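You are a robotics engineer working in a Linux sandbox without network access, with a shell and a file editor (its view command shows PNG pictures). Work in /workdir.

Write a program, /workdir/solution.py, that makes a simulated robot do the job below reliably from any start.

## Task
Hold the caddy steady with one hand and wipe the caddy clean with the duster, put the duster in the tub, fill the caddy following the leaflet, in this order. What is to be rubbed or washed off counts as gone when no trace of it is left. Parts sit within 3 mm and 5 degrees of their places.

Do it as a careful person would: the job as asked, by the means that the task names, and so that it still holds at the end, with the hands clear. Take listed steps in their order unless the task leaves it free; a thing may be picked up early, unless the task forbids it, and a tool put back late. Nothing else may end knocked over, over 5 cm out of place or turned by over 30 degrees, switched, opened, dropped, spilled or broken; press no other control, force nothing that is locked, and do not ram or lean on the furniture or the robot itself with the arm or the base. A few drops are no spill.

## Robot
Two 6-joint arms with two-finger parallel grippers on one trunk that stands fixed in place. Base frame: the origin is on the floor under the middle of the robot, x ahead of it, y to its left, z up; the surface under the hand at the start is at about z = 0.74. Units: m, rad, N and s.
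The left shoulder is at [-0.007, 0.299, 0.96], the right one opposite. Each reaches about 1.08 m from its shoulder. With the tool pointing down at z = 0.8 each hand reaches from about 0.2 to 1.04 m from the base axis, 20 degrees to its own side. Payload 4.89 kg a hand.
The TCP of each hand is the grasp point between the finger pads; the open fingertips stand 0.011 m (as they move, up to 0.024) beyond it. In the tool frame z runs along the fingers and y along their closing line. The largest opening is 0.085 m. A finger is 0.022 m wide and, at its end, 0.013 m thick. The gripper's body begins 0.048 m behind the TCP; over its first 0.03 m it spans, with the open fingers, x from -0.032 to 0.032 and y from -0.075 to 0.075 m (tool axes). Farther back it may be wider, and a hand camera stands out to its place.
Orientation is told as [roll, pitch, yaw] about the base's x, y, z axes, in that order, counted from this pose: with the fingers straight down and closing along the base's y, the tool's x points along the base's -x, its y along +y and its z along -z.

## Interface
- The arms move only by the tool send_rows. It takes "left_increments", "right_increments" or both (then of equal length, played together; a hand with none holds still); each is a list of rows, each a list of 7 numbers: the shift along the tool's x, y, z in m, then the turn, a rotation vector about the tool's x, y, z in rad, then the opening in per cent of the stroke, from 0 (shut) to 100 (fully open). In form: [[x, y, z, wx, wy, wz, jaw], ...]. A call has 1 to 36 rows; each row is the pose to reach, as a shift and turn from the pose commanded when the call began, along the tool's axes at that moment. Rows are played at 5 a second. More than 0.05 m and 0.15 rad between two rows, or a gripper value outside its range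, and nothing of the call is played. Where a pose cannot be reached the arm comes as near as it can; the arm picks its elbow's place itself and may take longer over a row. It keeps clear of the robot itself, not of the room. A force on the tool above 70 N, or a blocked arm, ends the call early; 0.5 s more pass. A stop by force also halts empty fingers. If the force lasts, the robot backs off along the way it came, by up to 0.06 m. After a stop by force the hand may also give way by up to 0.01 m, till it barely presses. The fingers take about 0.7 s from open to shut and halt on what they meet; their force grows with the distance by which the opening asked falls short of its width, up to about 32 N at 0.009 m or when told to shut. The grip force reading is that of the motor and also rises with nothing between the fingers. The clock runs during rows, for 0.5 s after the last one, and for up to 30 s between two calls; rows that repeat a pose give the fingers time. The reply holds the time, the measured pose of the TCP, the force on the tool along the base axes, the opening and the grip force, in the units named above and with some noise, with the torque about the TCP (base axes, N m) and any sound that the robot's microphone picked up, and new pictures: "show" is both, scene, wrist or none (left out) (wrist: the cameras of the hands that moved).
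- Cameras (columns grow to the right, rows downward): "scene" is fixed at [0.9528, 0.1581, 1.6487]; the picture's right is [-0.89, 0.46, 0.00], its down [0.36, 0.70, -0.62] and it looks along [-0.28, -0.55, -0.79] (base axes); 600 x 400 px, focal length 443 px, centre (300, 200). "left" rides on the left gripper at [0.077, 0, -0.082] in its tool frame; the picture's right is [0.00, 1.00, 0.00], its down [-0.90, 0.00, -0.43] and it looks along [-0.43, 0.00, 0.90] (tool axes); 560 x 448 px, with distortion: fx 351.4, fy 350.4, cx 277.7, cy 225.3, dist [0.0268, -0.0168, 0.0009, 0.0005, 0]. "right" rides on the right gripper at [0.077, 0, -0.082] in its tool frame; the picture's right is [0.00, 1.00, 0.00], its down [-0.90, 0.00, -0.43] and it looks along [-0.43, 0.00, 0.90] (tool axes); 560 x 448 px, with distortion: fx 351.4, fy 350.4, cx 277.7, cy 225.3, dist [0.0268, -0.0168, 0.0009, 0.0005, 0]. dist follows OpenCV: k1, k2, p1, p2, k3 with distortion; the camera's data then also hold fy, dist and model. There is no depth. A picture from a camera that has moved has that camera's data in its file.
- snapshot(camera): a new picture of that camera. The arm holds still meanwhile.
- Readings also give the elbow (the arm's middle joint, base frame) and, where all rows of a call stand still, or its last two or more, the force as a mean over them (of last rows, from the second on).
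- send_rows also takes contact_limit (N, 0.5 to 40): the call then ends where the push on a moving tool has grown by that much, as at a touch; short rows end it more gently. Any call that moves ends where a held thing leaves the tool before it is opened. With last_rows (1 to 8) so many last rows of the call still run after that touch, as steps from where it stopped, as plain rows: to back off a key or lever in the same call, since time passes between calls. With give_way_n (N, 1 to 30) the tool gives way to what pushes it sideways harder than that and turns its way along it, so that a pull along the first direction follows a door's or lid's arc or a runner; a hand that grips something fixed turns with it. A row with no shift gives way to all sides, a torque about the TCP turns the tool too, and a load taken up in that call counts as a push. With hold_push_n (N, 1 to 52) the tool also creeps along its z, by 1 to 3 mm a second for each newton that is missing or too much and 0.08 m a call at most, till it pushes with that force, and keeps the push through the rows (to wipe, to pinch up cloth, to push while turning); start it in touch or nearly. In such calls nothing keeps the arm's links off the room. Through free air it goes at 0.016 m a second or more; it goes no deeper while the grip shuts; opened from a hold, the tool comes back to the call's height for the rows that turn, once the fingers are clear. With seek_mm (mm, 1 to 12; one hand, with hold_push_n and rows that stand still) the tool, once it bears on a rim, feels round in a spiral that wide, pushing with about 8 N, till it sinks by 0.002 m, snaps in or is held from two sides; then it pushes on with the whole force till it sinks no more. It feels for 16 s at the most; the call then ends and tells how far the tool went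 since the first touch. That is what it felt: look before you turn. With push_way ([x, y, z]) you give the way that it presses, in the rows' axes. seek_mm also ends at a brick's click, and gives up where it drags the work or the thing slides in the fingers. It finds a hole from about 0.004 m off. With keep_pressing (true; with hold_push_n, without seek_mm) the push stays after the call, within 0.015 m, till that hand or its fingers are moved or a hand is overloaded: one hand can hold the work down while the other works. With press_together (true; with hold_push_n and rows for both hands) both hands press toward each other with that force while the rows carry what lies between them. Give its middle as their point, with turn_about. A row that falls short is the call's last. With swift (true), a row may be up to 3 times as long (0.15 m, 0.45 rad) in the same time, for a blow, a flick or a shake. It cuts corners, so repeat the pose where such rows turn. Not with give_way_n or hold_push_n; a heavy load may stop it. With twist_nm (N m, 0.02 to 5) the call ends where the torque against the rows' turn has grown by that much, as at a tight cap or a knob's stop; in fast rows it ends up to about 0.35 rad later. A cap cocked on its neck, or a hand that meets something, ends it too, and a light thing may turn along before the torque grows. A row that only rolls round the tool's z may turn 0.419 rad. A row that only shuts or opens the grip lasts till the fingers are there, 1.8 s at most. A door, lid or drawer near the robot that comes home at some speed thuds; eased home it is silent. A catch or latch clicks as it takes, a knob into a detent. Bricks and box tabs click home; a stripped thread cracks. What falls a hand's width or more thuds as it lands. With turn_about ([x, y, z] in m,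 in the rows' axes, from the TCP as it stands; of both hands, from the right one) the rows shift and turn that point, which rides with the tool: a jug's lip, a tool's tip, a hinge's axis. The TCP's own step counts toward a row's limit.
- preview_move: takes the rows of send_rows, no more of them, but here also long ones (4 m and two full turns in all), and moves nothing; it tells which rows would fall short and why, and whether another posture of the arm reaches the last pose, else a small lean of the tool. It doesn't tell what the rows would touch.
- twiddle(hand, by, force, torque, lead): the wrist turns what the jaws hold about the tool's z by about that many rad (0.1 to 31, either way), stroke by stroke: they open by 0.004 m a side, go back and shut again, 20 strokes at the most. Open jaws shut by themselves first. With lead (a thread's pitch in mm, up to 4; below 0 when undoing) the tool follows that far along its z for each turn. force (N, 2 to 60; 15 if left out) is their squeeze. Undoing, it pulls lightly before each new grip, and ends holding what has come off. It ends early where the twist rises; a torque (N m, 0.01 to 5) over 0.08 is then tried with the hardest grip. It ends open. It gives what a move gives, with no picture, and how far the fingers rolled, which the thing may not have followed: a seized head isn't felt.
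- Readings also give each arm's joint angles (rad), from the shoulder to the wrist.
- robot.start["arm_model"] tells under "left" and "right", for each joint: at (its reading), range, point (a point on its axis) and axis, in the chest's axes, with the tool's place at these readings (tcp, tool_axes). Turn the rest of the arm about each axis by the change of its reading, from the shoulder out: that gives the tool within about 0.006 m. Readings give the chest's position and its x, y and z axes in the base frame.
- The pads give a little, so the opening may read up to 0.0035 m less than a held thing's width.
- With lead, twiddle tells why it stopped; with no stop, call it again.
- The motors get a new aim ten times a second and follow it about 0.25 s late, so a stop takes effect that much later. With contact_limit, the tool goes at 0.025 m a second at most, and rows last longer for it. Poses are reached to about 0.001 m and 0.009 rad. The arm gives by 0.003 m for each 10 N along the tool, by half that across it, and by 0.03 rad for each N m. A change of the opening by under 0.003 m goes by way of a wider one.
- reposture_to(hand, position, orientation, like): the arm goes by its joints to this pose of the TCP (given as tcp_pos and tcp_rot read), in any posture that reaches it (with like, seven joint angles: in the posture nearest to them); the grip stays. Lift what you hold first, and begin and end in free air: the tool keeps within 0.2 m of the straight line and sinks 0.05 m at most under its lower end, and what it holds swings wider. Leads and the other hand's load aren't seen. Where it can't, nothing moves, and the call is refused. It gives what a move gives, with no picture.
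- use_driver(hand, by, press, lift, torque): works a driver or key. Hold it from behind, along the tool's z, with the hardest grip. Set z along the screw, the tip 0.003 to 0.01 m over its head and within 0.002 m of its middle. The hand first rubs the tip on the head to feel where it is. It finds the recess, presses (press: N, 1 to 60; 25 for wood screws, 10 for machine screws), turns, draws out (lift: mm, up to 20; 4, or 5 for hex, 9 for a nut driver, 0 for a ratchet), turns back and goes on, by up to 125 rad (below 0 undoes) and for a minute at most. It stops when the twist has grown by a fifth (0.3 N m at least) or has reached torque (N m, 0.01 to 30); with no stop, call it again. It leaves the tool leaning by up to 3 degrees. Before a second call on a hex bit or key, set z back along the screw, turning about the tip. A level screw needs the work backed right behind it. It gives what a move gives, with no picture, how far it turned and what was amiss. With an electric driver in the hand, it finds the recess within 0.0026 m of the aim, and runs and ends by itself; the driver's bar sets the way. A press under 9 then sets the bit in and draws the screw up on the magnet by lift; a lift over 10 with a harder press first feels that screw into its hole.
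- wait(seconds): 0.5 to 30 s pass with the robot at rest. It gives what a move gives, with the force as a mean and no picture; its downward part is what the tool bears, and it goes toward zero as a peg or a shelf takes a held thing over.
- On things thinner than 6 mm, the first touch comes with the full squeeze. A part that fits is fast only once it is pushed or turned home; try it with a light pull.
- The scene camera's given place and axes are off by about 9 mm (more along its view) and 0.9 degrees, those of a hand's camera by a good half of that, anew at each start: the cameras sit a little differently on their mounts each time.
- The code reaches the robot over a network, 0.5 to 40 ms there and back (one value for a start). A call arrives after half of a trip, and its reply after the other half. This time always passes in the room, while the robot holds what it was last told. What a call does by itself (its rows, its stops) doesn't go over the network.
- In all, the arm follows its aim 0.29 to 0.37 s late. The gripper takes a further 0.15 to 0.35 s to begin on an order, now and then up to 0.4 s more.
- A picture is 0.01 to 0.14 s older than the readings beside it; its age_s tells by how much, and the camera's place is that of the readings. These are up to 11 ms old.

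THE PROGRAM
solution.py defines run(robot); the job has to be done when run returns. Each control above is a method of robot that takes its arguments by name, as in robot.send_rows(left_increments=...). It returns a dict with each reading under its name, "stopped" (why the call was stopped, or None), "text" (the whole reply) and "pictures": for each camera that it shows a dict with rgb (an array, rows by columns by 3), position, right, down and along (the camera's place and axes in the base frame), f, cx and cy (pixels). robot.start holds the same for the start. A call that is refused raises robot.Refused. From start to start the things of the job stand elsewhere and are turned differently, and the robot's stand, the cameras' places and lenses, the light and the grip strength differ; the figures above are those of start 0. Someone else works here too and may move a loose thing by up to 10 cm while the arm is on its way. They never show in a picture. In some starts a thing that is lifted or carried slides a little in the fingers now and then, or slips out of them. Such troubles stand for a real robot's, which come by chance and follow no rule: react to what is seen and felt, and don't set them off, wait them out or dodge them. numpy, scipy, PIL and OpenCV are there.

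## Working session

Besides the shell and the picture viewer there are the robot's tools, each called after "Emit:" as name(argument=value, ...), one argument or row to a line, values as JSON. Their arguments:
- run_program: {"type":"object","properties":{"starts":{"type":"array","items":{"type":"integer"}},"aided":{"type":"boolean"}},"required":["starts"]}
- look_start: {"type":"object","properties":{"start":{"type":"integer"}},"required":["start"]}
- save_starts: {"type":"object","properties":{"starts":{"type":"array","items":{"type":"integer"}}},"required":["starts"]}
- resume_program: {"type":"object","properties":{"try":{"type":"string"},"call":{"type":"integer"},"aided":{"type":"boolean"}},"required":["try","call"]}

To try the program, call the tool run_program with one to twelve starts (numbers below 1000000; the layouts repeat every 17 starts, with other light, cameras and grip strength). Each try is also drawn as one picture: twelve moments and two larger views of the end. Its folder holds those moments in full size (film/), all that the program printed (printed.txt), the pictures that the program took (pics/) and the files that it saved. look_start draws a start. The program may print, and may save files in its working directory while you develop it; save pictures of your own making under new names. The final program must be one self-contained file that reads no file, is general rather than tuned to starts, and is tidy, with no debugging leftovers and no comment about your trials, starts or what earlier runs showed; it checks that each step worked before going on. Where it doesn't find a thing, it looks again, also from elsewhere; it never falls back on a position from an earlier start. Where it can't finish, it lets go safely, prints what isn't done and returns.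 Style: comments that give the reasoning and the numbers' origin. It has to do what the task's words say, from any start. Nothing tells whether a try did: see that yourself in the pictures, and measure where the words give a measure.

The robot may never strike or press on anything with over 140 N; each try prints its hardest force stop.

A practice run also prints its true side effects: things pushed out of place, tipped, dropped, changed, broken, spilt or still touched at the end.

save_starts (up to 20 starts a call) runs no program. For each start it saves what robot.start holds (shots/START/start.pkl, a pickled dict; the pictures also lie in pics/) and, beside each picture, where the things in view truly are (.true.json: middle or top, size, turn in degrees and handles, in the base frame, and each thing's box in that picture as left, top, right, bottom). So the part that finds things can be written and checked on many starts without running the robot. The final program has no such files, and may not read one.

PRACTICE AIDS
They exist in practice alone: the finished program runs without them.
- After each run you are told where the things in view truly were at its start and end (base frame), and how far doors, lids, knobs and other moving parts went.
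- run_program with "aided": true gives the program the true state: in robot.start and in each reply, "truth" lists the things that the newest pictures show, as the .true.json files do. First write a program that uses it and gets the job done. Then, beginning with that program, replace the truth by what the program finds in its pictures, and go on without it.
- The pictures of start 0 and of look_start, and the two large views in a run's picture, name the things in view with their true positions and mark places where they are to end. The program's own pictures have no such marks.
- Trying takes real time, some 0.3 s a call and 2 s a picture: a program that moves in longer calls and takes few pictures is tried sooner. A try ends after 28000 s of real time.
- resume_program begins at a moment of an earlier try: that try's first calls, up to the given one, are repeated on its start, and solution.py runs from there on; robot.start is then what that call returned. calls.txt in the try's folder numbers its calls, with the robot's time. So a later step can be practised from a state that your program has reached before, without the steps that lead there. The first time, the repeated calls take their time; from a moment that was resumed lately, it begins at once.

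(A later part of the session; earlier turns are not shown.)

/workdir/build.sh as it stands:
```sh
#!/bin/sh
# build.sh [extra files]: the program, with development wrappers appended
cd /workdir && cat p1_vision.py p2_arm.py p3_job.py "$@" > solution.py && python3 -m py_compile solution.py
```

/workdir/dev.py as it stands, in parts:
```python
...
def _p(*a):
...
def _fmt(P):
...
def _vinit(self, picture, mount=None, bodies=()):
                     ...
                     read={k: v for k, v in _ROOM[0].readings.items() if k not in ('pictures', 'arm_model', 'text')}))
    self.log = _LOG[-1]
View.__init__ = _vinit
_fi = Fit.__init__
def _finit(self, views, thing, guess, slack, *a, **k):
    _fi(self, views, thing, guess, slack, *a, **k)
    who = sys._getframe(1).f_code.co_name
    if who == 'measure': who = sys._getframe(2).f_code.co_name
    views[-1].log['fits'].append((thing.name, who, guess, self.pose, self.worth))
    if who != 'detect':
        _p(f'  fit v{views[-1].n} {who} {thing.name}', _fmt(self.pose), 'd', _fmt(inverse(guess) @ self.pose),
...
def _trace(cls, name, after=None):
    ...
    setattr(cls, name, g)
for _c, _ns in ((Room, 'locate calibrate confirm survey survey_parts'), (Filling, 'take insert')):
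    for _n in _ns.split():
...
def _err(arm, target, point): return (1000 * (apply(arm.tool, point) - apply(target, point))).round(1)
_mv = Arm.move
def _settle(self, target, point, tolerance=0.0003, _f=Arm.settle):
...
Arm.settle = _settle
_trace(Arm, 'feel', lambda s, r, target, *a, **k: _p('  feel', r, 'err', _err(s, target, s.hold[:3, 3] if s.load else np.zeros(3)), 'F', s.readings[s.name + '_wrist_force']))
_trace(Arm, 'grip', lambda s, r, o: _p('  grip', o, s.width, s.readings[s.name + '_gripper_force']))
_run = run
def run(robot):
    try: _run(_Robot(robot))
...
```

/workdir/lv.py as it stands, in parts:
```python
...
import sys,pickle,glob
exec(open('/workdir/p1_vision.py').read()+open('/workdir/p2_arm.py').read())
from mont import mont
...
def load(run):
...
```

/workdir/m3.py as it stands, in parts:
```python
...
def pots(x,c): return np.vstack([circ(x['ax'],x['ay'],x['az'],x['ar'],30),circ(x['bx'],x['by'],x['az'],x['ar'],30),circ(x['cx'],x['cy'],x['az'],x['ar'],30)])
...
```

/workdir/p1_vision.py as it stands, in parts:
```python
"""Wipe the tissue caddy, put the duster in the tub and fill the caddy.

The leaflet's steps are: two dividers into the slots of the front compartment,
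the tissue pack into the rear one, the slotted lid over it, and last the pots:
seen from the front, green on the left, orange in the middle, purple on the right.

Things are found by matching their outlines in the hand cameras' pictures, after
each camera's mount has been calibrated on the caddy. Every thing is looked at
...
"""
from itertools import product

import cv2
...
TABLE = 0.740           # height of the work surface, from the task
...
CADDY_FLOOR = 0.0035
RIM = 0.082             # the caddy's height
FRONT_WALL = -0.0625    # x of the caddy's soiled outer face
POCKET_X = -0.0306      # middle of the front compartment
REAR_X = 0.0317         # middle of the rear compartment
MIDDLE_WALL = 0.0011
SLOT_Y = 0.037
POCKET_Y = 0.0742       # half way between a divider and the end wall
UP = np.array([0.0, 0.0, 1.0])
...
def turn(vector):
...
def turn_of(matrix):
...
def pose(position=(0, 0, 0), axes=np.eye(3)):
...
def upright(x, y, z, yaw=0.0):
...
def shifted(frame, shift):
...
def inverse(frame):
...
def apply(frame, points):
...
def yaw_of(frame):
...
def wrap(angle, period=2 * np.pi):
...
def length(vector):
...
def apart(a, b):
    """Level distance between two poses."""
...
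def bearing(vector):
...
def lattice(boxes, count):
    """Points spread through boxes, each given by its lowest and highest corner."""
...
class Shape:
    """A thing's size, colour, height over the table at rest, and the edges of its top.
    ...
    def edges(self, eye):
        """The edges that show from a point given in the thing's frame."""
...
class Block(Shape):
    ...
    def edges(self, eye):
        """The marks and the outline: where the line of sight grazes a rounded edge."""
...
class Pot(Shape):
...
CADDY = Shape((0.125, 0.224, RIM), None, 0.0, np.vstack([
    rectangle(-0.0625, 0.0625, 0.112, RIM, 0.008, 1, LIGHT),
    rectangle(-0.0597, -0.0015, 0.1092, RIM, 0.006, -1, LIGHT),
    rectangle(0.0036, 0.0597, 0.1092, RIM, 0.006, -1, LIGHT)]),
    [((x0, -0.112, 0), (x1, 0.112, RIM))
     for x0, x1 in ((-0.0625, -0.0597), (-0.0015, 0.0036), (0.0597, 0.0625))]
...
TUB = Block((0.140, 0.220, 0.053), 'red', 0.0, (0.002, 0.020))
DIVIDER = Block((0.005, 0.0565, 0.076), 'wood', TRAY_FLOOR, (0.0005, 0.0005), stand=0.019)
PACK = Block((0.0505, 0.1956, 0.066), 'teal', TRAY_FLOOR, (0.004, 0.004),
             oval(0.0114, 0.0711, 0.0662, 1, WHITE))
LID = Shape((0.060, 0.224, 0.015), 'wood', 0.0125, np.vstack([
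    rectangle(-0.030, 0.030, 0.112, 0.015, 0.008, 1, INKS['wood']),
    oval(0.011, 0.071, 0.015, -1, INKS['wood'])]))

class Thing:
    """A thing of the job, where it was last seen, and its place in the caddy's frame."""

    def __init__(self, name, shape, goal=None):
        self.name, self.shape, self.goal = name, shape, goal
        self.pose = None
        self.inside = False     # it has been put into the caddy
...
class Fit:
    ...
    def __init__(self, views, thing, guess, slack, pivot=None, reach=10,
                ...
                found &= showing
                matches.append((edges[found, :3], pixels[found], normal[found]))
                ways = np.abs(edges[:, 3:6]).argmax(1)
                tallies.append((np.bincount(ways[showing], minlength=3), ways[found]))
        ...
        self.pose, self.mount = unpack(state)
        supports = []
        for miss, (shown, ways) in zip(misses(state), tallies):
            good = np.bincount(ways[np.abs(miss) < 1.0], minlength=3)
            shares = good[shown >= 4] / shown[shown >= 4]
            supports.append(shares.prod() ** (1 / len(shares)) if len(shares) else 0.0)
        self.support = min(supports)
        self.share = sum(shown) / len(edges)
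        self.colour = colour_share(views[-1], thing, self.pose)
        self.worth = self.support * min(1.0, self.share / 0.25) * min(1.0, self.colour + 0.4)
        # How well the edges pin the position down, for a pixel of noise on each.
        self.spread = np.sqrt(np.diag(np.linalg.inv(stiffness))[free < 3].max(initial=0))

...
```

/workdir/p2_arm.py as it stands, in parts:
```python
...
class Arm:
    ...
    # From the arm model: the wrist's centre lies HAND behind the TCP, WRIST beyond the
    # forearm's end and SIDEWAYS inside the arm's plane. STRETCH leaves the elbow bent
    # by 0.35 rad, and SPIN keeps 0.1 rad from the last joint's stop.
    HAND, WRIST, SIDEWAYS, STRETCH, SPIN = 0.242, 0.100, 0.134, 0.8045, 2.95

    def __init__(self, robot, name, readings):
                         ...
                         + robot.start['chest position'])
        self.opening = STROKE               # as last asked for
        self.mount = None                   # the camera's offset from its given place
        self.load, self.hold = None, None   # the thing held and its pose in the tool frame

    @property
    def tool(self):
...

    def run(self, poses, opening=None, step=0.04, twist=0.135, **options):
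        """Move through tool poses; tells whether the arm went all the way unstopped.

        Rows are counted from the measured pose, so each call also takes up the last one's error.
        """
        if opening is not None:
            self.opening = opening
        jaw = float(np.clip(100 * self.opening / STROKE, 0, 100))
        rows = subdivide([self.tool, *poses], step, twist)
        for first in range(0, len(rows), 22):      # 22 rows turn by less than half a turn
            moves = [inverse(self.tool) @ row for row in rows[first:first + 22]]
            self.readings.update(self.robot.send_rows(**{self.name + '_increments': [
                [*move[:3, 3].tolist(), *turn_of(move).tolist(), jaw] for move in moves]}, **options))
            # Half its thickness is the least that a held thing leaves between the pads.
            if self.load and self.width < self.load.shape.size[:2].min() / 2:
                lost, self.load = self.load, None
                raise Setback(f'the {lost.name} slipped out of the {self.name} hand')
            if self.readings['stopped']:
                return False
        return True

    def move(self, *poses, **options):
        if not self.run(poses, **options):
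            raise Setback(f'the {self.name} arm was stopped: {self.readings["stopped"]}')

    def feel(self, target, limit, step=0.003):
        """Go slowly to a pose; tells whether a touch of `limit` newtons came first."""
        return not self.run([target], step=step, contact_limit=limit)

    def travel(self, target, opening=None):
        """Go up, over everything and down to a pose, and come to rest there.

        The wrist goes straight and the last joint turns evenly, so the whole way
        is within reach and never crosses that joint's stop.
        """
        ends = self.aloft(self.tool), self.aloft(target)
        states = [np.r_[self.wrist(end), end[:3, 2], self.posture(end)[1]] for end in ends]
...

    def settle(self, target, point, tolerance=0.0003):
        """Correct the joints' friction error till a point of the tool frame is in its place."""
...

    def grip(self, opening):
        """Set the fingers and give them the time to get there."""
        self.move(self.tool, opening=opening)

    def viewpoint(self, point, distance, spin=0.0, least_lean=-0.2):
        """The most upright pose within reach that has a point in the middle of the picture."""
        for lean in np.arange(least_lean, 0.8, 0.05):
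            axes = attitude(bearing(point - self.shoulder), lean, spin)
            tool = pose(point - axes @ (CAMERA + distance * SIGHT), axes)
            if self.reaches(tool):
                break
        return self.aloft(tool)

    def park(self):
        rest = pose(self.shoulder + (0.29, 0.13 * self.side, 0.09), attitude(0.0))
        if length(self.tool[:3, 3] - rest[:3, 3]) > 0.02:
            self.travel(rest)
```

View /workdir/my/a.png

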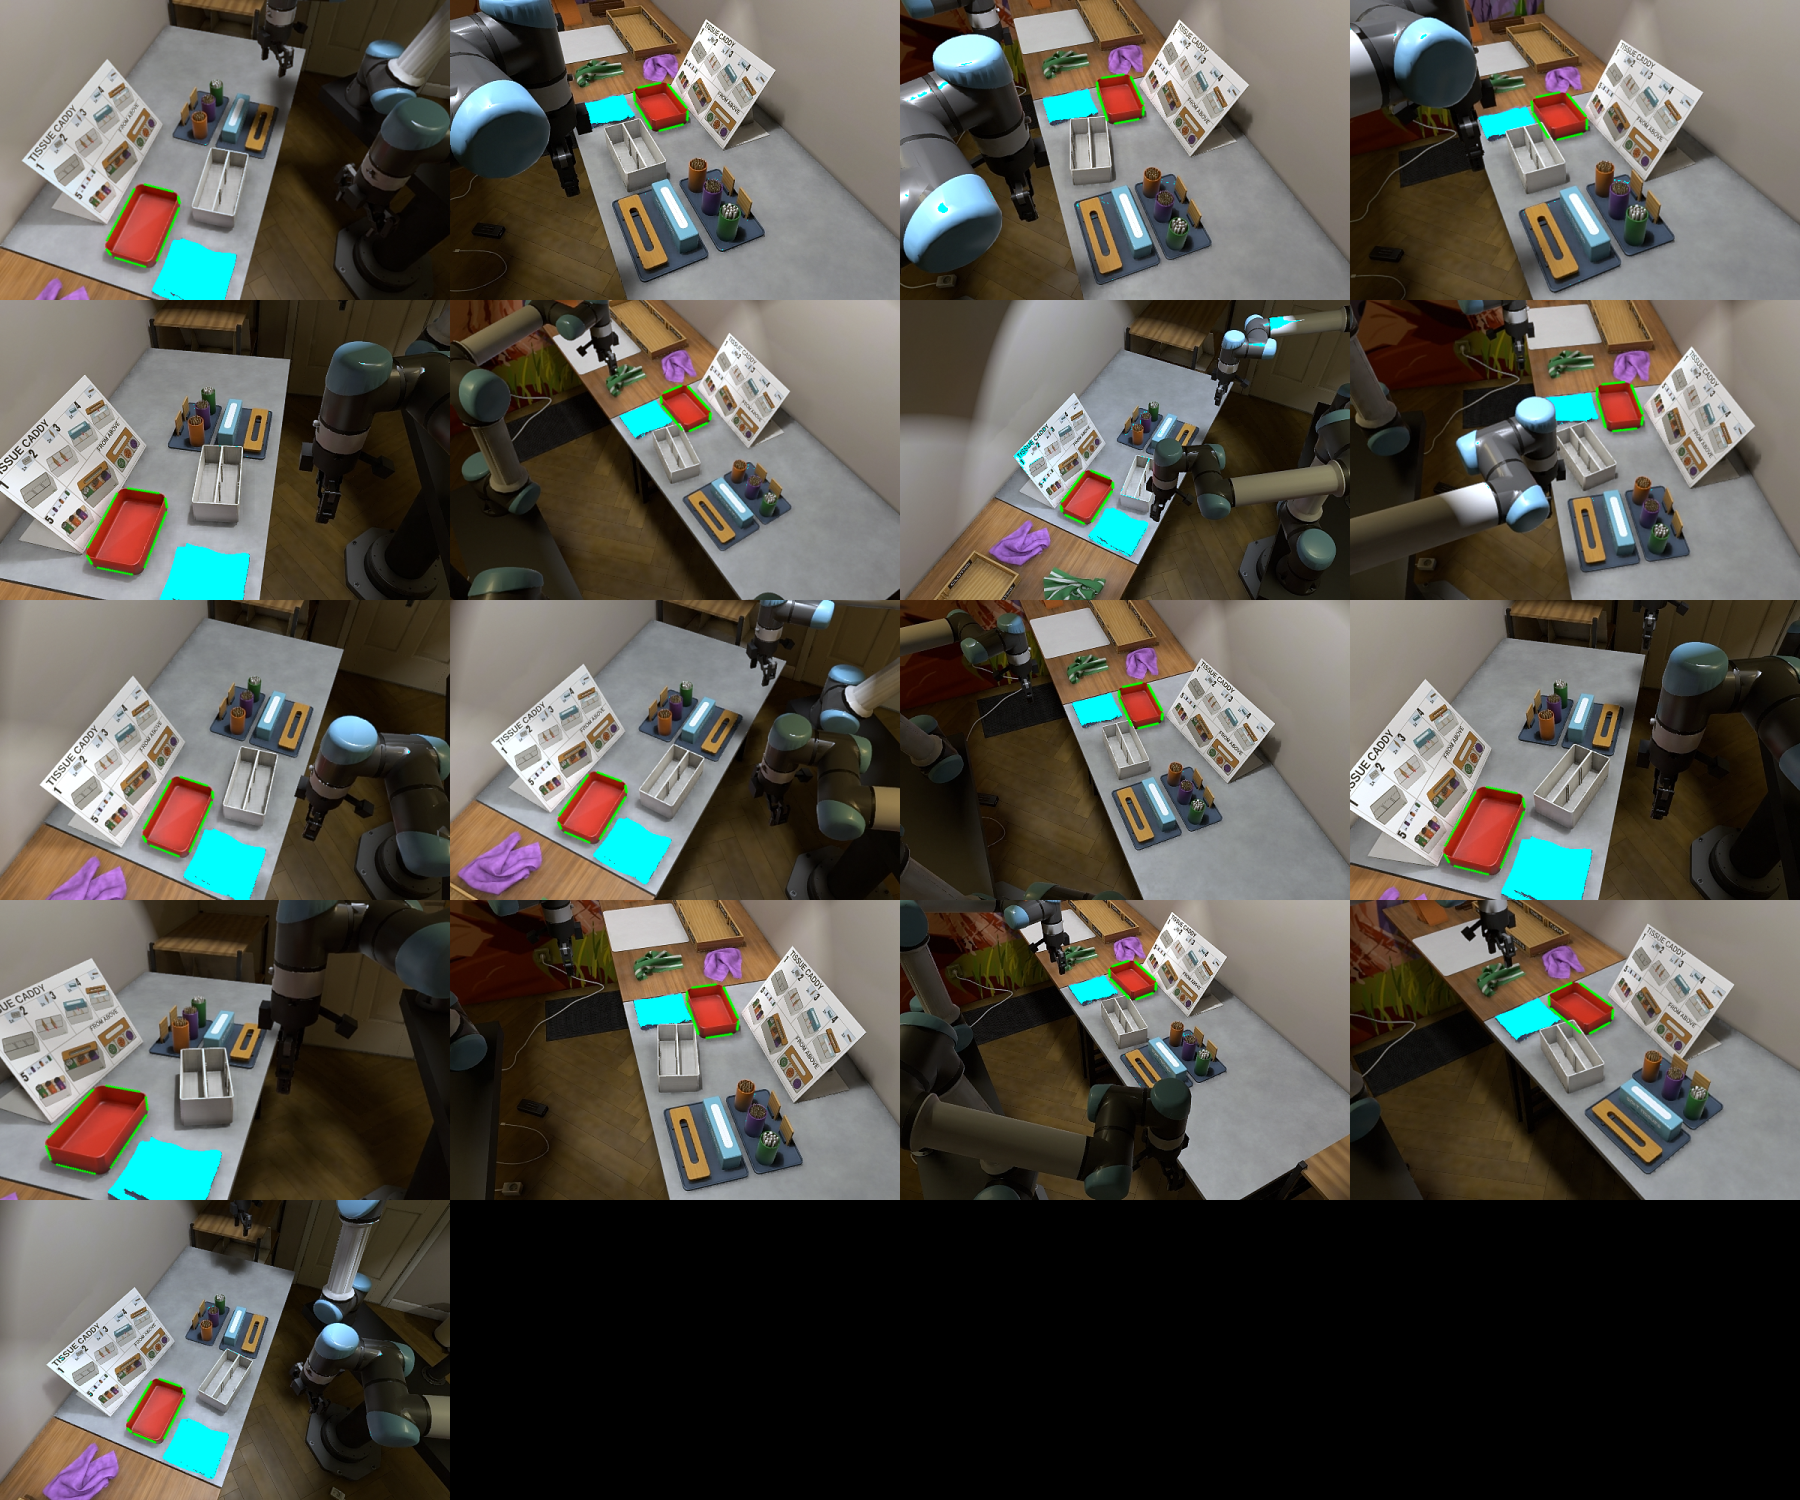

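```bash
cd /workdir && cp p1_vision.py my/p1_old.py && cp p2_arm.py my/p2_old.py && cp p3_job.py my/p3_old.py && python3 - <<'E'
s=open('p1_vision.py').read()
s=s.replace("""

class Thing:
""","""# The duster as it hangs from a pinch in its middle; it has no outline to be matched.
DUSTER = Shape((0.08, 0.08, 0.10), 'blue', 0.0, None)


class Thing:
""")
s=s.replace("""                matches.append((edges[found, :3], pixels[found], normal[found]))
""","""                matches.append((edges[found, :3], pixels[found], normal[found]))
""")
old=s[s.index("        supports = []\n"):s.index("        self.colour = colour_share(")]
new='''        supports = []
        for view, miss, (shown, ways) in zip(views, misses(state), tallies):
            # A pixel, or from close by the 0.4 mm to which the shapes are known.
            distance = length(apply(self.pose, UP * thing.shape.height) - view.camera[:3, 3])
            good = np.bincount(ways[np.abs(miss) < max(1, 0.0004 * view.focal[0] / distance)],
                               minlength=3)
            shares = good[shown >= 6] / shown[shown >= 6]
            supports.append(shares.prod() ** (1 / len(shares)) if len(shares) else 0.0)
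        self.support = min(supports)
        self.share = sum(shown) / len(edges)
'''
s=s.replace(old,new)
open('p1_vision.py','w').write(s)

s=open('p2_arm.py').read()
s=s.replace("""        self.opening = STROKE               # as last asked for
""","""        self.aim, self.opening = self.tool, STROKE      # as last commanded
""")
s=s.replace("""        self.load, self.hold = None, None   # the thing held and its pose in the tool frame
""","""        self.load, self.hold = None, None   # the thing held and its pose in the tool frame
        self.least = 0.0                    # a narrower opening means that the load is gone
""")
s=s.replace("STRETCH leaves the elbow bent\n    # by 0.35 rad,","STRETCH leaves the elbow bent\n    # by 0.27 rad,").replace("0.134, 0.8045, 2.95","0.134, 0.8095, 2.95")
a=s.index("    def run(self"); b=s.index("    def feel(self")
s=s[:a]+'''    def run(self, poses, opening=None, step=0.04, twist=0.135, **options):
        """Move through tool poses; tells whether the arm went all the way unstopped."""
        if opening is not None:
            self.opening = opening
        jaw = float(np.clip(100 * self.opening / STROKE, 0, 100))
        rows = subdivide([self.aim, *poses], step, twist)
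        while rows:
            batch, rows = rows[:22], rows[22:]      # 22 rows turn by less than half a turn
            moves = [inverse(self.aim) @ row for row in batch]
            self.readings.update(self.robot.send_rows(**options, **{self.name + '_increments': [
                [*move[:3, 3].tolist(), *turn_of(move).tolist(), jaw] for move in moves]}))
            # After a stop, a push or a shortfall the robot counts from where the hand is.
            # Otherwise the error is mostly the joints' friction, some 0.5 mm anew with each
            # move, so only a part of it is taken as an error of the aim.
            error = inverse(batch[-1]) @ self.tool
            short = length(error[:3, 3]) > 0.006 or length(turn_of(error)) > 0.025
            gain = 1 if short or self.readings['stopped'] or 'hold_push_n' in options else 0.3
            self.aim = batch[-1] @ pose(gain * error[:3, 3], turn(gain * turn_of(error)))
            if self.load and self.width < self.least:
                lost, self.load = self.load, None
                raise Setback(f'the {lost.name} slipped out of the {self.name} hand')
            if self.readings['stopped']:
                return False
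        return not short or 'hold_push_n' in options

    def move(self, *poses, **options):
        if not self.run(poses, **options):
            raise Setback(f'the {self.name} arm was stopped: '
                          + (self.readings['stopped'] or 'out of reach'))

    def press(self, poses, force, way, **options):
        """Move through poses while the tool pushes with a force along a direction of the room."""
        self.move(*poses, hold_push_n=force, push_way=(way @ self.aim[:3, :3]).tolist(), **options)

'''+s[b:]
a=s.index("    def settle(self"); b=s.index("    def viewpoint(self")
s=s[:a]+'''    def grip(self, opening):
        """Set the fingers; a row that does nothing else lasts till they are there."""
        self.move(self.aim, opening=opening)

    def release(self, opening, rise):
        self.load = None
        self.grip(opening)
        self.move(self.within_reach(shifted(self.aim, UP * rise)), step=0.01)

    def leaning(self, point, width, closing=None):
        """The most upright pose within reach that has the fingertips at a point.

        The fingers close across the lean, so that both stand equally high, or else
        along the azimuth `closing`.
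        """
        azimuth = bearing(point - self.shoulder)
        spin = 0.0 if closing is None else wrap(closing - np.pi / 2 - azimuth, np.pi)
        for lean in np.arange(0, 0.8, 0.04):
            tool = tips_at(point, attitude(azimuth, lean, spin), width)
            if self.reaches(shifted(tool, UP * 0.08), 0.005):
                return tool
        return None

'''+s[b:]
s=s.replace("ends = self.aloft(self.tool), self.aloft(target)","ends = self.aloft(self.aim), self.aloft(target)")
open('p2_arm.py','w').write(s)
E
cat > p3_job.py <<'E'


# ------------------------------------------------------------------- looking

SURE = 0.6      # a fit's worth from which a close view counts as showing the thing
MOVED = 0.14    # a thing may be moved by 10 cm, and a first sighting be 4 cm off


class Part(Thing):
    """A thing that goes into the caddy, gripped across `axis` and `depth` below its top."""

    def __init__(self, name, shape, x, y, z=CADDY_FLOOR, yaw=0.0, axis=1, depth=0.016):
        super().__init__(name, shape)
        self.goal = upright(x, y, z, yaw)       # its place in the caddy's frame
        self.axis, self.depth, self.width = axis, depth, shape.size[axis]


class Room:
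    """What is known of the things, and the ways to look for them."""

    def __init__(self, robot):
        self.robot, self.readings = robot, dict(robot.start)
        self.arms = [Arm(robot, name, self.readings) for name in ('left', 'right')]
        self.caddy, self.tub = Thing('caddy', CADDY), Thing('tub', TUB)
        self.duster = Thing('duster', DUSTER)
        # A divider is gripped by its edges: the arms are too short to come from its side.
        self.dividers = [Part('divider', DIVIDER, POCKET_X, y, yaw=np.pi / 2)
                         for y in (-SLOT_Y, SLOT_Y)]
        self.pack = Part('tissue pack', PACK, REAR_X, 0, axis=0)
        # The lid's plug is 6 mm deep; the fingers stay on the 9 mm plate over it.
        self.lid = Part('lid', LID, REAR_X, 0, RIM - 0.006, axis=0, depth=0.0075)
        self.pots = [Part(colour + ' pot', Pot(colour), POCKET_X, y, depth=0.015)
                     for colour, y in (('purple', -POCKET_Y), ('orange', 0), ('green', POCKET_Y))]
        self.parts = [*self.dividers, self.pack, self.lid, *self.pots]

    def other(self, arm):
        return self.arms[arm is self.arms[0]]

    def nearest(self, point):
        """The arm nearest to a point, a free one if there is any."""
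        return min(self.arms, key=lambda arm: (bool(arm.load), length(point - arm.shoulder)))

    def use(self, arm):
        """Clear the way for an arm."""
        if not self.other(arm).load:
            self.other(arm).park()
        return arm

    def bodies(self):
        held = {arm.load: arm.tool @ arm.hold for arm in self.arms if arm.load}
        standing = {thing: thing.pose for thing in (self.caddy, self.tub, *self.parts)
                    if thing.pose is not None}
        return [(thing, frame, thing.shape.boxes) for thing, frame in {**standing, **held}.items()]

    def view(self, arm=None):
        """A new picture from an arm's camera, or else from the scene camera."""
        name = arm.name if arm else 'scene'
        self.readings.update(self.robot.snapshot(camera=name))
        hands = [(None, each.tool, hand_boxes(each.width)[:6 if each is arm else None])
                 for each in self.arms]
        return View(self.readings['pictures'][name], arm and arm.mount, self.bodies() + hands)

    def note(self, thing, frame, rough=False):
        """Record a thing's pose; what is in the caddy moves with it."""
        if rough:
            frame = upright(*frame[:2, 3], TABLE + thing.shape.foot, yaw_of(frame))
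        if thing is self.caddy:
            for part in self.parts:
                if part.inside:
                    part.pose = frame @ inverse(thing.pose) @ part.pose
        thing.pose = frame

    def sightings(self, view, thing, middle, radius, least):
        """Fits of a thing in a view, without those that lie on another part."""
        others = [part for part in self.parts if thing in self.parts and part is not thing
                  and part.pose is not None]
        return [fit for fit in detect(view, thing, middle, radius, 4 if thing in self.dividers else 2)
                if fit.worth >= least and fit.spread < 0.005
                and not any((np.abs(apply(inverse(part.pose), fit.pose[:3, 3]))
                             < part.shape.size / 2 + 0.012)[:2].all() for part in others)]

    def recognise(self, view, thing, middle=None):
        """Update a standing thing from a close view; tells whether the view shows it."""
        if thing.pose is not None:
            fit = measure(view, thing, thing.pose)
            if fit.worth >= SURE and fit.spread < 0.005:
                self.note(thing, fit.pose, view.rough)
                return True
            # A few edges, or edges of one direction, only bear out that it has not moved.
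            if fit.support >= SURE and apart(fit.pose, thing.pose) < 0.002:
                return True
        middle, radius = (thing.pose[:3, 3], MOVED) if middle is None else (middle, 0.28)
        for fit in self.sightings(view, thing, middle, radius, SURE)[:1]:
            self.note(thing, fit.pose, view.rough)
            return True
        return False

    def look(self, arm, point, distance=0.27, spin=0.0):
        self.use(arm).travel(arm.viewpoint(point, distance, spin),
                             opening=None if arm.load else STROKE)
        return self.view(arm)

    def overviews(self, near):
        """Ever wider views, each with the middle and radius of the region to search."""
        if near is not None:
            for spin in (0.0, 1.2, -1.2):
                yield self.look(self.nearest(near), near, 0.40, spin), near, 0.28
        free = [arm for arm in self.arms if not arm.load]
        for arm in free:
            arm.park()
        yield self.view(), np.array([0.7, 0.0, TABLE]), 0.8
        for arm in free:
            for azimuth in (-0.6, 0.0, 0.6):
                point = arm.shoulder * (1, 1, 0) + turn(UP * azimuth) @ (0.75, 0, TABLE)
                yield self.look(arm, point, 0.50), point, 0.45

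    def confirm(self, thing, guess):
        """Look from close by where a thing is thought to be, and follow it if it lies aside."""
        before = thing.pose
        self.note(thing, guess, rough=guess is not before)
        for _ in range(3):
            guess, top = thing.pose, apply(thing.pose, UP * thing.shape.height)
            if not self.recognise(self.look(self.nearest(top), top), thing):
                break
            if apart(thing.pose, guess) < 0.04:
                return True
        thing.pose = before
        return False

    def locate(self, thing, near=None):
        """Measure a standing thing, looking for it as widely as it takes."""
        if thing.pose is not None:
            if self.confirm(thing, thing.pose):
                return
            near = thing.pose[:3, 3]
        for view, middle, radius in self.overviews(near):
            for fit in self.sightings(view, thing, middle, radius, 0.4)[:2]:
                if self.confirm(thing, fit.pose):
                    return
        raise Setback(f'the {thing.name} was not found')

    def calibrate(self, arm):
        """Fit the camera's mount, and the caddy with it, to views from four sides."""
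        views, seeds = [], []
        for spin, lean in ((0.0, 0.25), (1.5, -0.1), (-1.5, -0.1), (0.0, -0.35)):
            top = apply(self.caddy.pose, UP * RIM)
            self.use(arm).travel(arm.viewpoint(top, 0.25, spin, lean), opening=STROKE)
            view = self.view(arm)
            # The mount may be 7 mm off, so each view first gets a pose of its own.
            for fit in self.sightings(view, self.caddy, top, MOVED, 0.5)[:1]:
                views.append(view)
                seeds.append(fit.pose)
        fit = len(views) >= 3 and Fit(views, self.caddy, self.caddy.pose, (0.02, 0.02, 0, 0, 0, 0.2),
                                      reach=4, mount_slack=(0.005,) * 3 + (0.01,) * 3, seeds=seeds)
        if not fit or fit.support < 0.45:
            raise Setback(f'the {arm.name} camera could not be calibrated')
        arm.mount = fit.mount
        self.note(self.caddy, fit.pose)

    def survey(self):
        """Sight the large things with the scene camera, and calibrate the hands' cameras."""
        view = self.view()
        for thing in (self.caddy, self.tub, self.pack, self.lid):
            if thing.pose is None:
                for fit in self.sightings(view, thing, (0.7, 0.0), 0.8, 0.5)[:1]:
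                    self.note(thing, fit.pose, rough=True)
        self.locate(self.caddy)
        first = self.nearest(self.caddy.pose[:3, 3])
        for arm in (first, self.other(first)):
            if arm.mount is None:
                self.calibrate(arm)

    def survey_parts(self):
        """Find the lid and the pots from over the pack, and the dividers from over the pots."""
        self.locate(self.pack)
        middle = self.pack.pose[:3, 3]
        for parts, distance in (([self.lid, *self.pots], 0.36), (self.dividers, 0.27)):
            view = self.look(self.nearest(middle), middle, distance)
            for part in [part for part in parts if not self.recognise(view, part, middle)]:
                self.locate(part, middle)
            middle = np.mean([apply(pot.pose, UP * 0.07) for pot in self.pots], axis=0)

    def clearance(self, tool, width, but):
        """The least distance from the hand at a pose to the table and the other things."""
        points = apply(tool, lattice(hand_boxes(width), 4))
        gaps = [points[:, 2].min() - TABLE]
        for thing, frame, boxes in self.bodies():
            if thing is not but:
                local = apply(inverse(frame), points)[:, None]
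                outside = np.maximum(np.maximum(boxes[:, 0] - local, local - boxes[:, 1]), 0)
                gaps.append(np.linalg.norm(outside, axis=2).min())
        return min(gaps)


# -------------------------------------------------------------------- wiping

def cloth_map(view, middle, radius, z):
    """A level grid of points 3 mm apart, and which of them show the duster.

    The trays are nearly as blue, but have only half the table's brightness.
    """
    grid = level_grid(middle, radius, z, 0.003)
    flat, seen = view.flatten(view.colour('blue') * (view.rgb.mean(2) > 0.55 * view.grey), grid)
    cloth = ((flat > 0.5) & seen).astype(np.uint8)
    for operation in (cv2.MORPH_CLOSE, cv2.MORPH_OPEN):
        cloth = cv2.morphologyEx(cloth, operation, np.ones((3, 3), np.uint8))
    return grid, cloth


def cloth_middle(view, middle, radius):
    """The point of the table that lies deepest inside the duster's outline, if it shows."""
    grid, cloth = cloth_map(view, middle, radius, TABLE + 0.01)
    depth = 0.003 * cv2.distanceTransform(np.pad(cloth, 1), cv2.DIST_L2, 5)[1:-1, 1:-1]
    if depth.max() < 0.018:
        return None
    _, labels = cv2.connectedComponents((depth > 0.7 * depth.max()).astype(np.uint8))
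    return grid[labels == labels.flat[depth.argmax()]].mean(0) - UP * 0.01


def specks(view, caddy):
    """Dark spots on the caddy's front wall, a row (y, z) each."""
    step = 0.0005
    y, z = np.meshgrid(np.arange(-0.104, 0.104, step), np.arange(0.003, RIM - 0.003, step))
    grid = apply(caddy.pose, np.dstack([np.full_like(y, FRONT_WALL), y, z]))
    flat = cv2.GaussianBlur(view.flatten(np.log(view.rgb.mean(2) + 8), grid)[0], (0, 0), 2.5)
    # The lesser curvature of the brightness: high at a spot, zero along a shadow's edge.
    yy, zz, yz = (cv2.Sobel(flat, cv2.CV_32F, *order) / 4 for order in ((2, 0), (0, 2), (1, 1)))
    depth = 25 * ((yy + zz) / 2 - np.hypot((yy - zz) / 2, yz))
    logo = cv2.dilate(view.flatten(view.colour('green'), grid)[0], np.ones((17, 17))) > 0.5
    found = (depth == cv2.dilate(depth, np.ones((9, 9)))) & ~logo & (z > 0.008) & (z < RIM - 0.007)
    print('   specks', np.c_[1000 * y, ].shape and np.c_[1000 * y[found], 1000 * z[found], 1000 * depth[found]][np.argsort(-depth[found])[:22]].round().astype(int).tolist())
    found &= depth > 0.025
    return np.c_[y[found], z[found]]


class Wiping:
    """Wipes the caddy with one hand while the other holds it, and stows the duster."""
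    OPENING = 0.06      # gathers a fold about 10 mm thick

    def __init__(self, room):
        self.room, self.caddy, self.duster = room, room.caddy, room.duster
        self.lay = None     # where the duster lay at first: a free spot of the table

    def carrier(self):
        return next((arm for arm in self.room.arms if arm.load), None)

    def find(self):
        """The duster's middle, as measured from straight above."""
        room, duster = self.room, self.duster
        if duster.pose is None:
            views = chain([(room.view(), (0.7, 0.0), 0.8)], room.overviews(self.caddy.pose[:3, 3]))
        else:
            views = room.overviews(duster.pose[:3, 3])
        for view, middle, radius in views:
            point = cloth_middle(view, middle, radius)
            if point is not None:
                point = cloth_middle(room.look(room.nearest(point), point, 0.33), point, 0.2)
            if point is not None:
                duster.pose = pose(point)
                return point
        raise Setback('the duster was not found')

    def pinch(self, arm, point):
        """Press the open fingers onto the duster, gather a fold and lift it."""
        for _ in range(3):
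            tool = arm.leaning(point, self.OPENING)
            if tool is None:
                raise Setback(f'the {arm.name} hand cannot reach the duster')
            self.room.use(arm).travel(shifted(tool, UP * 0.14), self.OPENING)
            aimed, point = point, cloth_middle(self.room.view(arm), point, 0.2)
            if point is None:
                raise Setback('the duster is not where it was')
            if length(point - aimed) < 0.035:
                break
            self.duster.pose = pose(point)
        arm.move(shifted(tool, UP * 0.06))
        arm.feel(shifted(tool, -UP * 0.003), 3, 0.004)
        arm.press([arm.aim] * 4, 5, -UP)
        arm.press([arm.aim] * 8, 5, -UP, opening=0)
        arm.load, arm.hold, arm.least = self.duster, pose(UP * fingertip(0)), 0.0015
        arm.move(arm.aloft(arm.aim), step=0.02)

    def put_down(self, arm, tool):
        """Lower the duster till the tool is at a pose, slowly, so that it piles up there."""
        arm.travel(arm.aloft(tool))
        arm.move(arm.within_reach(shifted(tool, UP * 0.08)), step=0.02)
        arm.feel(tool, 5, 0.005)
        self.duster.pose = pose((*apply(arm.tool, arm.hold[:3, 3])[:2], TABLE))
        arm.release(0.05, 0.07)

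    def inspect(self, arm):
        """The specks on the front wall, seen from 0.2 m and 40 degrees above."""
        for _ in range(3):
            middle = apply(self.caddy.pose, (FRONT_WALL, 0, RIM / 2))
            axes = attitude(yaw_of(self.caddy.pose) - 0.2 * arm.side, 0.42)
            self.room.use(arm).travel(
                arm.aloft(pose(middle - axes @ (CAMERA + 0.21 * SIGHT), axes)), STROKE)
            view, before = self.room.view(arm), self.caddy.pose
            if not self.room.recognise(view, self.caddy):
                self.room.locate(self.caddy)
            elif apart(self.caddy.pose, before) < 0.015:
                return specks(view, self.caddy)
        raise Setback("the caddy's wall could not be seen")

    def hold(self, arm):
        """Grip the middle wall between two slots, leaning away from the wiping hand."""
        def grip():
            for y, lean in product((0, POCKET_Y * arm.side), (0.45, 0.55, 0.65, 0.75)):
                point = (MIDDLE_WALL, y - arm.side * 0.012 * np.tan(lean), RIM - 0.027)
                tool = self.caddy.pose @ tips_at(point, attitude(-arm.side * np.pi / 2, lean), 0.005)
                if arm.reaches(tool) and arm.reaches(tool @ pose((0, 0, -0.085))):
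                    return tool
            raise Setback(f'the {arm.name} hand cannot reach the caddy')

        planned = grip()
        arm.travel(planned @ pose((0, 0, -0.085)), 0.03)
        if not self.room.recognise(self.room.view(arm), self.caddy) or apart(grip(), planned) > 0.015:
            raise Setback('the caddy is not where it was')
        arm.move(grip() @ pose((0, 0, -0.045)))
        touched = arm.feel(grip(), 5, 0.005)
        if not touched:
            arm.grip(0)
        if touched or not 0.0015 < arm.width < 0.008:      # the wall is 5 mm thick
            self.let_go(arm)
            raise Setback("the fingers missed the caddy's wall")

    def let_go(self, arm):
        arm.grip(0.03)
        arm.move(arm.aim @ pose((0, 0, -0.06)), step=0.015)

    def rub(self, arm, spots):
        """Wipe to and fro over the spots with 4 N, in lanes from the top down and up again."""
        spots = np.vstack([spots, (-0.05, 0.03), (0.05, 0.06)])
        ends = np.clip((spots[:, 0].min() - 0.02, spots[:, 0].max() + 0.02), -0.1, 0.1)
        # The cloth is squeezed down the wall, so it also wipes 3 cm under the fingertips.
        lanes = np.linspace(spots[:, 1].max(), max(0.028, spots[:, 1].min()), 3)
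        frame, axes = self.caddy.pose, attitude(0.0, 0.8)

        def tool(x, y, z):
            return frame @ tips_at(np.array([x, y, z]), axes, 0)

        y, far = ends[::-arm.side]
        arm.travel(tool(FRONT_WALL - 0.07, y, lanes[0] + 0.03))
        # The gathered cloth flattens to about 2 cm.
        arm.move(tool(FRONT_WALL - 0.028, y, lanes[0]), step=0.01)
        arm.press([arm.aim] * 6, 4, frame[:3, 0])
        for z in (*lanes, *lanes[::-1]):
            x = apply(inverse(frame) @ arm.aim, UP * fingertip(0))[0]
            arm.press([tool(x, y, z), tool(x, far, z)], 4, frame[:3, 0], step=0.015)
            y, far = far, y
        arm.move(tool(FRONT_WALL - 0.07, y, lanes[0] + 0.03), step=0.02)

    def wipe(self):
        room, wiper = self.room, self.carrier()
        if not wiper:
            room.locate(room.tub)
            point = self.find()
            self.lay = point if self.lay is None else self.lay
            # The hand on the duster's side of the caddy wipes, so that the arms do not cross.
            wiper = room.arms[int(apply(inverse(self.caddy.pose), self.lay)[1] < 0)]
        holder = room.other(wiper)
        spots = self.inspect(holder)
        if not wiper.load:
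            self.pinch(wiper, point)
        for _ in range(4):
            self.hold(holder)
            try:
                self.rub(wiper, spots)
            finally:
                wiper.travel(wiper.aloft(wiper.leaning(self.lay, 0)))
                self.let_go(holder)
            spots = self.inspect(holder)
            if not len(spots):
                return
        raise Setback(f'{len(spots)} specks are left on the caddy')

    def over_tub(self, arm):
        """The fingertips 1 cm under the tub's rim, with the duster's fold along the tub."""
        tub = self.room.tub.pose
        return arm.leaning(apply(tub, UP * (TUB.height - 0.01)), 0, yaw_of(tub))

    def stowed(self):
        """Whether the duster lies in the tub with no more than 3 square cm over the rim."""
        room, tub = self.room, self.room.tub
        top = apply(tub.pose, UP * TUB.height)
        view = room.look(room.nearest(top), top, 0.30)
        room.recognise(view, tub)
        grid, cloth = cloth_map(view, tub.pose[:3, 3], 0.2, top[2])
        points = np.abs(apply(inverse(tub.pose), grid[cloth > 0]))
        inside = (points[:, :2] < TUB.size[:2] / 2 + 0.002).all(1)
        print('   stowed', inside.sum() * 0.09, (~inside).sum() * 0.09)
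        return inside.sum() * 0.003 ** 2 > 0.004 and (~inside).sum() * 0.003 ** 2 < 0.0003

    def stow(self):
        room, arm = self.room, self.carrier()
        if arm and self.over_tub(arm) is None:      # leave it for the other hand
            self.put_down(arm, arm.leaning(self.lay + UP * 0.035, 0))
        if not self.carrier():
            room.locate(room.tub)
            arm = room.nearest(room.tub.pose[:3, 3])
            self.pinch(arm, self.find())
        for _ in range(3):
            tool, before = self.over_tub(arm), room.tub.pose
            if tool is None:
                raise Setback(f'the {arm.name} hand cannot reach the tub')
            room.use(arm).travel(arm.aloft(shifted(tool, UP * 0.18)))
            room.recognise(room.view(arm), room.tub)
            if apart(room.tub.pose, before) < 0.01:
                break
        self.put_down(arm, tool)
        if not self.stowed():
            raise Setback('the duster is not wholly in the tub')


# ------------------------------------------------------------------- filling

class Filling:
    """Takes the parts and puts them into the caddy."""
    SPARE = 0.014   # the fingers come down this much wider than the part

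    def __init__(self, room):
        self.room, self.caddy = room, room.caddy

    def plan(self, part):
        """The arm, the tool's pose in the part's frame, and which way round the part goes in.

        The hand leans about the fingers' closing line, as little as the arm's reach allows.
        """
        options = []
        for arm, yaw, flip, spin, depth, lean in product(
                self.room.arms, np.radians(range(-90, 90, 30) if part.shape.is_round else [0]),
                (0, np.pi), (0, np.pi), {part.depth, min(part.depth, 0.012)},
                np.radians(range(-44, 45, 2))):
            grip = tips_at(UP * (part.shape.height - depth),
                           attitude((1 - part.axis) * np.pi / 2, lean, spin), part.width)
            start = part.pose @ upright(0, 0, 0, yaw) @ grip
            if not arm.reaches(shifted(start, UP * 0.02), 0.002):
                continue
            end = shifted(self.caddy.pose @ part.goal @ upright(0, 0, 0, flip) @ grip,
                          UP * (RIM + 0.015 - part.goal[2, 3]))
            # On its way up the part may be drawn in by 2 cm without meeting its neighbours.
            lifted = shifted(start, UP * (ALOFT - part.pose[2, 3]))
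            if arm.reaches(end, 0.005) and arm.posture(lifted)[0] < arm.STRETCH + 0.015:
                spins = arm.posture(start)[1], arm.posture(end)[1]
                turned = length(turn_of(inverse(start) @ end)) > 2.2 or yaw != 0
                cost = (abs(lean) + 0.05 * (abs(spins[1] - spins[0]) + abs(spins[0]))
                        + 0.5 * turned + 0.3 * (depth < part.depth))
                options.append((cost, arm, yaw, grip, flip))
        for least in (0.004, 0.001):
            for _, arm, yaw, grip, flip in sorted(options, key=lambda option: option[0]):
                start = part.pose @ upright(0, 0, 0, yaw) @ grip
                if all(self.room.clearance(start @ pose((0, 0, -back)), part.width + self.SPARE,
                                           part) >= least for back in (0, 0.02, 0.04)):
                    return arm, upright(0, 0, 0, yaw) @ grip, upright(0, 0, 0, flip - yaw)
        raise Setback(f'no hand can take the {part.name} where it stands')

    def take(self, part):
        """Grip a part and lift it; returns the arm and the part's goal in the caddy's frame."""
        room = self.room
        arm, grip, flip = self.plan(part)
        planned = part.pose
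        room.use(arm).travel(planned @ grip @ pose((0, 0, -0.055)), part.width + self.SPARE)
        if not room.recognise(room.view(arm), part) or apart(part.pose, planned) > 0.015:
            raise Setback(f'the {part.name} is not where it was')
        if part.shape.is_round:
            part.pose = pose(part.pose[:3, 3], planned[:3, :3])
        tool = part.pose @ grip
        arm.move(tool @ pose((0, 0, -0.035)))
        touched = arm.feel(tool, 5, 0.004)
        if not touched:
            arm.grip(0)
        if touched or not -0.005 < arm.width - part.width < 0.002:     # the pads give 3.5 mm
            arm.release(part.width + self.SPARE, 0.04)
            raise Setback(f'the fingers missed the {part.name}')
        # The fingers have centred the part between them and turned it square to their pads.
        offset = (inverse(arm.tool) @ part.pose - inverse(grip))[:3, 3]
        arm.load, arm.hold = part, shifted(inverse(grip), offset * (1, 0, 1))
        arm.least, part.inside = part.width - 0.012, False
        arm.move(shifted(arm.aim, UP * 0.02), step=0.007)
        return arm, part.goal @ flip

    def sight(self, arm):
        """Measure the part in the hand and the caddy under it; tells whether both are as they were."""
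        part, view, pads = arm.load, self.room.view(arm), pose(UP * 0.012)
        before = arm.hold, self.caddy.pose

        def fit(x, z, swing):
            # Between the pads the part can slide and swing, but hardly turn any other way.
            guess = arm.tool @ pads @ pose((x, 0, z), turn((0, swing, 0))) @ inverse(pads) @ arm.hold
            return Fit([view], part, guess, (0.005, 0.001, 0.005, 0, 0.08, 0.01), arm.tool @ pads, 16)

        best = fit(0, 0, 0)
        if best.support < 0.7:
            best = max([best, *starmap(fit, product((-0.007, 0, 0.007), (0, 0.006, 0.012),
                                                    (-0.3, -0.15, 0, 0.15, 0.3)))],
                       key=lambda each: each.support)
        if best.support >= SURE:
            arm.hold = inverse(arm.tool) @ best.pose
        view.bodies = self.room.bodies() + view.bodies[-2:]
        if not self.room.recognise(view, self.caddy):
            self.seek_caddy(arm)
            return False
        return (apart(self.caddy.pose, before[1]) < 0.005
                and length((arm.hold - before[0])[:3, 3]) < 0.005)

    def seek_caddy(self, arm):
        """Look past the load, from either side, for a caddy that is no longer under it."""
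        start = arm.aloft(arm.aim)
        for side in (0.11, -0.11):
            arm.travel(arm.within_reach(shifted(start @ pose((0, side, 0)), UP * 0.09)))
            if self.room.recognise(self.room.view(arm), self.caddy):
                return
        raise Setback('the caddy is not where it was')

    def insert(self, arm, goal):
        part = arm.load
        entry = RIM - goal[2, 3]    # at this height its underside is level with the rim

        def tool(height, offset=(0, 0)):
            return self.caddy.pose @ shifted(goal, (*offset, height)) @ inverse(arm.hold)

        def height():
            return (inverse(self.caddy.pose) @ arm.tool @ arm.hold)[2, 3] - goal[2, 3]

        for _ in range(4):
            arm.travel(arm.aloft(tool(entry)))
            if self.sight(arm):
                arm.feel(tool(entry + 0.012), 4, 0.005)
                arm.move(arm.aim, arm.aim)
                if self.sight(arm):
                    break
        else:
            raise Setback(f'the {part.name} could not be lined up')
        # The fingers are outside the walls, so they must stay over the rim.
        tips = apply(tool(0), lattice(hand_boxes(arm.width)[:2], 2))[:, 2].min()
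        lowest = max(0.0, TABLE + RIM + 0.001 - tips)
        first = max(entry - 0.009, lowest)
        # A divider has 1 mm of play to either side; if a part lands on the rim, try beside it.
        for offset in 0.001 * np.array([(0, 0), (1, 0), (-1, 0), (0, 1), (0, -1), (2, 0), (-2, 0)]):
            arm.move(*[tool(entry + 0.003, offset)] * 2, step=0.005)
            if not arm.feel(tool(first, offset), 3, 0.002) or height() < entry - 0.0045:
                break
        else:
            raise Setback(f'the {part.name} does not go in')
        if first > lowest:
            arm.feel(tool(lowest), 8, 0.004)
        part.inside, part.pose = True, self.caddy.pose @ goal
        arm.release(part.width + 0.007, 0.03)

    def misplacement(self, part):
        """How far a part in the caddy is from its place, in the caddy's frame."""
        top = apply(part.pose, UP * part.shape.height)
        view = self.room.look(self.room.nearest(top), top, 0.2)
        self.room.recognise(view, self.caddy)
        fit = Fit([view], part, part.pose, (0.004, 0.004, 0, 0, 0, 0.03), reach=10)
        found = inverse(self.caddy.pose) @ fit.pose
        print('   check', part.name, (1000 * (found[:3, 3] - part.goal[:3, 3])).round(1),
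              np.degrees(turn_of(inverse(part.goal) @ found)).round(1), round(fit.support, 2), round(fit.share, 2))

    def fill(self, part):
        if any(arm.load for arm in self.room.arms):
            raise RuntimeError('still holding')
        self.room.locate(part)
        if part.shape.is_round:     # the pots stand in a row, and keep their turn to it
            part.pose = upright(*part.pose[:3, 3], self.row)
        if part is self.room.dividers[0]:
            self.row = yaw_of(part.pose)
        self.insert(*self.take(part))
        self.misplacement(part)


# ------------------------------------------------------------------- the job

def attempt(step):
    for _ in range(4):
        try:
            step()
            return True
        except Setback as setback:
            print('Setback:', setback)
    return False


def run(robot):
    room = Room(robot)
    wiping, filling = Wiping(room), Filling(room)
    steps = [('find the caddy', room.survey), ('wipe the caddy', wiping.wipe),
             ('put the duster in the tub', wiping.stow), ('find the parts', room.survey_parts),
             *[(f'put in the {part.name}', partial(filling.fill, part)) for part in room.parts]]
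    if globals().get('SKIP'): del steps[1:3]
    while steps and attempt(steps[0][1]):
        del steps[0]
    if steps:
        print('Not done:', ', '.join(name for name, _ in steps))
    for arm in room.arms:
        arm.park()
E
python3 - <<'E'
s=open('/workdir/p1_vision.py').read()
s=s.replace("from itertools import product\n","from functools import partial\nfrom itertools import chain, product, starmap\n")
s=s.replace('''    """A thing of the job, where it was last seen, and its place in the caddy's frame."""

    def __init__(self, name, shape, goal=None):
        self.name, self.shape, self.goal = name, shape, goal
''','''    """A thing of the job and where it was last seen."""

    def __init__(self, name, shape):
        self.name, self.shape = name, shape
''')
open('/workdir/p1_vision.py','w').write(s)
s=open('/workdir/dev.py').read()
a=s.index("_mv = Arm.move"); b=s.index("_trace(Arm, 'feel'")
s=s[:a]+s[b:]
s=s.replace("(Filling, 'take insert')):","(Filling, 'take insert seek_caddy'), (Wiping, 'find pinch put_down inspect hold rub stow wipe')):")
s=s.replace("_run = run\n","""_trace(Arm, 'press', lambda s, r, *a, **k: _p('  press', _fmt(inverse(_ROOM[0].caddy.pose) @ s.tool @ pose(UP * 0.024, DOWN)), 'w', s.width, 'F', s.readings['left_wrist_force'], s.readings['right_wrist_force']))
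_run = run
""")
s=s.replace("""    self.log = _LOG[-1]
""","""    self.log = _LOG[-1]
    held = [a for a in _ROOM[0].arms if a.load]
    if held and 'truth' in _ROOM[0].readings:
        a = held[0]; c = apply(a.tool @ a.hold, UP * a.load.shape.height / 2)
        near = [t for t in _ROOM[0].readings['truth'] if 'centre' in t and t['name'] != 'caddy' and length(np.array(t['centre']) - c) < 0.035]
        for t in near: _p('  truth', t['name'], 'off', (1000 * (np.array(t['centre']) - c)).round(), 'yaw', t.get('yaw'), 'tilt', t.get('tilt'))
""")
s=s.replace("    if who != 'detect':","    if who not in ('detect', 'fit') or (who == 'fit' and self.support > 0.55):")
open('/workdir/dev.py','w').write(s)
E
echo "SKIP = True" > skip.py
./build.sh dev.py && python3 - <<'E'
import pickle,json
exec(open('/workdir/p1_vision.py').read()+open('/workdir/p2_arm.py').read()+open('/workdir/p3_job.py').read())
import time
for s in range(17):
    class R: start=pickle.load(open(f'/workdir/shots/{s}/start.pkl','rb'))
    T=json.load(open(f'/workdir/shots/{s}/pics/000_scene.true.json'))['things']
    room=Room(R); ds=iter(room.dividers)
    M={'caddy':room.caddy,'tissue pack':room.pack,'slotted lid':room.lid,'toothpick pot':room.pots[0],'stirrer pot':room.pots[1],'sugar pot':room.pots[2]}
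    for t in T:
        if t['name']=='duster': dus=np.array([*t['centre'][:2],TABLE]); continue
        if t['name']=='duster tub': room.tub.pose=upright(*t['top'][:2],TABLE,np.radians(t['yaw']+90)); continue
        th=next(ds) if t['name']=='pocket divider' else M.get(t['name'])
        if th: th.pose=upright(*t['centre'][:2],t['foot_top_z'][0],np.radians(t['yaw']+90))
    F=Filling(room); W=Wiping(room); out=[]; t0=time.time()
    for p in room.parts:
        if p.pose is None: out.append('-'); continue
        try:
            arm,grip,flip=F.plan(p); out.append(f"{arm.name[0]}{np.degrees(np.arccos(-grip[2,2])):.0f}/{1000*(p.shape.height-apply(grip,UP*fingertip(p.width))[2]):.0f}"+('f' if abs(yaw_of(flip))>.1 else ''))
        except Setback: out.append('FAIL')
        p.pose=room.caddy.pose@p.goal
    L,Rr=room.arms
    hs=[round(Rr.posture(room.caddy.pose@tips_at((MIDDLE_WALL,0.006,RIM-.027),attitude(np.pi/2,l),0.005)@pose((0,0,-b)))[0],3) for l in (.45,.75) for b in (0,.085)]
    ln=lambda t: None if t is None else round(np.degrees(np.arccos(-t[2,2])))
    print(s,out,'hold',hs,'pinch',ln(L.leaning(dus,.06)),ln(Rr.leaning(dus,.06)),'tub',ln(W.over_tub(L)),ln(W.over_tub(Rr)),'%.1fs'%(time.time()-t0))
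E
```

```text
0 ['r0/16', 'r0/16', 'r0/16', 'r0/8', 'r0/15', 'r0/15', 'r0/15'] hold [0.467, 0.458, 0.425, 0.395] pinch 21 0 tub None 2 5.6s
1 ['l22/16', 'r18/16', 'l0/16', 'l0/8', 'r4/15', 'l2/15', 'l24/15'] hold [0.772, 0.76, 0.737, 0.708] pinch 0 None tub 0 None 4.0s
2 ['l20/16', 'r22/16', 'l0/16', 'l0/8', 'r2/15', 'l0/15', 'l22/15'] hold [0.763, 0.742, 0.719, 0.674] pinch 0 None tub 0 None 4.2s
3 ['l20/16', 'r24/12', 'l0/16', 'l0/8', 'r4/15', 'l2/15', 'l20/15'] hold [0.786, 0.77, 0.747, 0.712] pinch 0 None tub 0 None 3.9s
4 ['l20/16', 'r26/12', 'l0/16', 'l0/8', 'r4/15', 'l0/15', 'l22/15'] hold [0.795, 0.785, 0.763, 0.738] pinch 0 None tub 2 None 4.2s
5 ['l20/16', 'r22/16', 'l0/16', 'l0/8', 'r2/15', 'l0/15', 'l22/15'] hold [0.765, 0.743, 0.721, 0.675] pinch 0 None tub 0 None 4.2s
6 ['l20/16', 'FAIL', 'l0/16', 'l0/8', 'r8/15', 'l0/15', 'l22/15'] hold [0.816, 0.806, 0.783, 0.759] pinch 0 None tub 0 None 4.5s
7 ['l20/16f', 'r18/16', 'l0/16', 'l0/8', 'r2/15', 'l0/15', 'r18/15'] hold [0.79, 0.787, 0.766, 0.754] pinch 0 None tub 0 None 4.5s<stdin>:23: RuntimeWarning: invalid value encountered in arccos
Traceback (most recent call last):
  File "<stdin>", line 24, in <module>
  File "<stdin>", line 23, in <lambda>
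ValueError: cannot convert float NaN to integer
```

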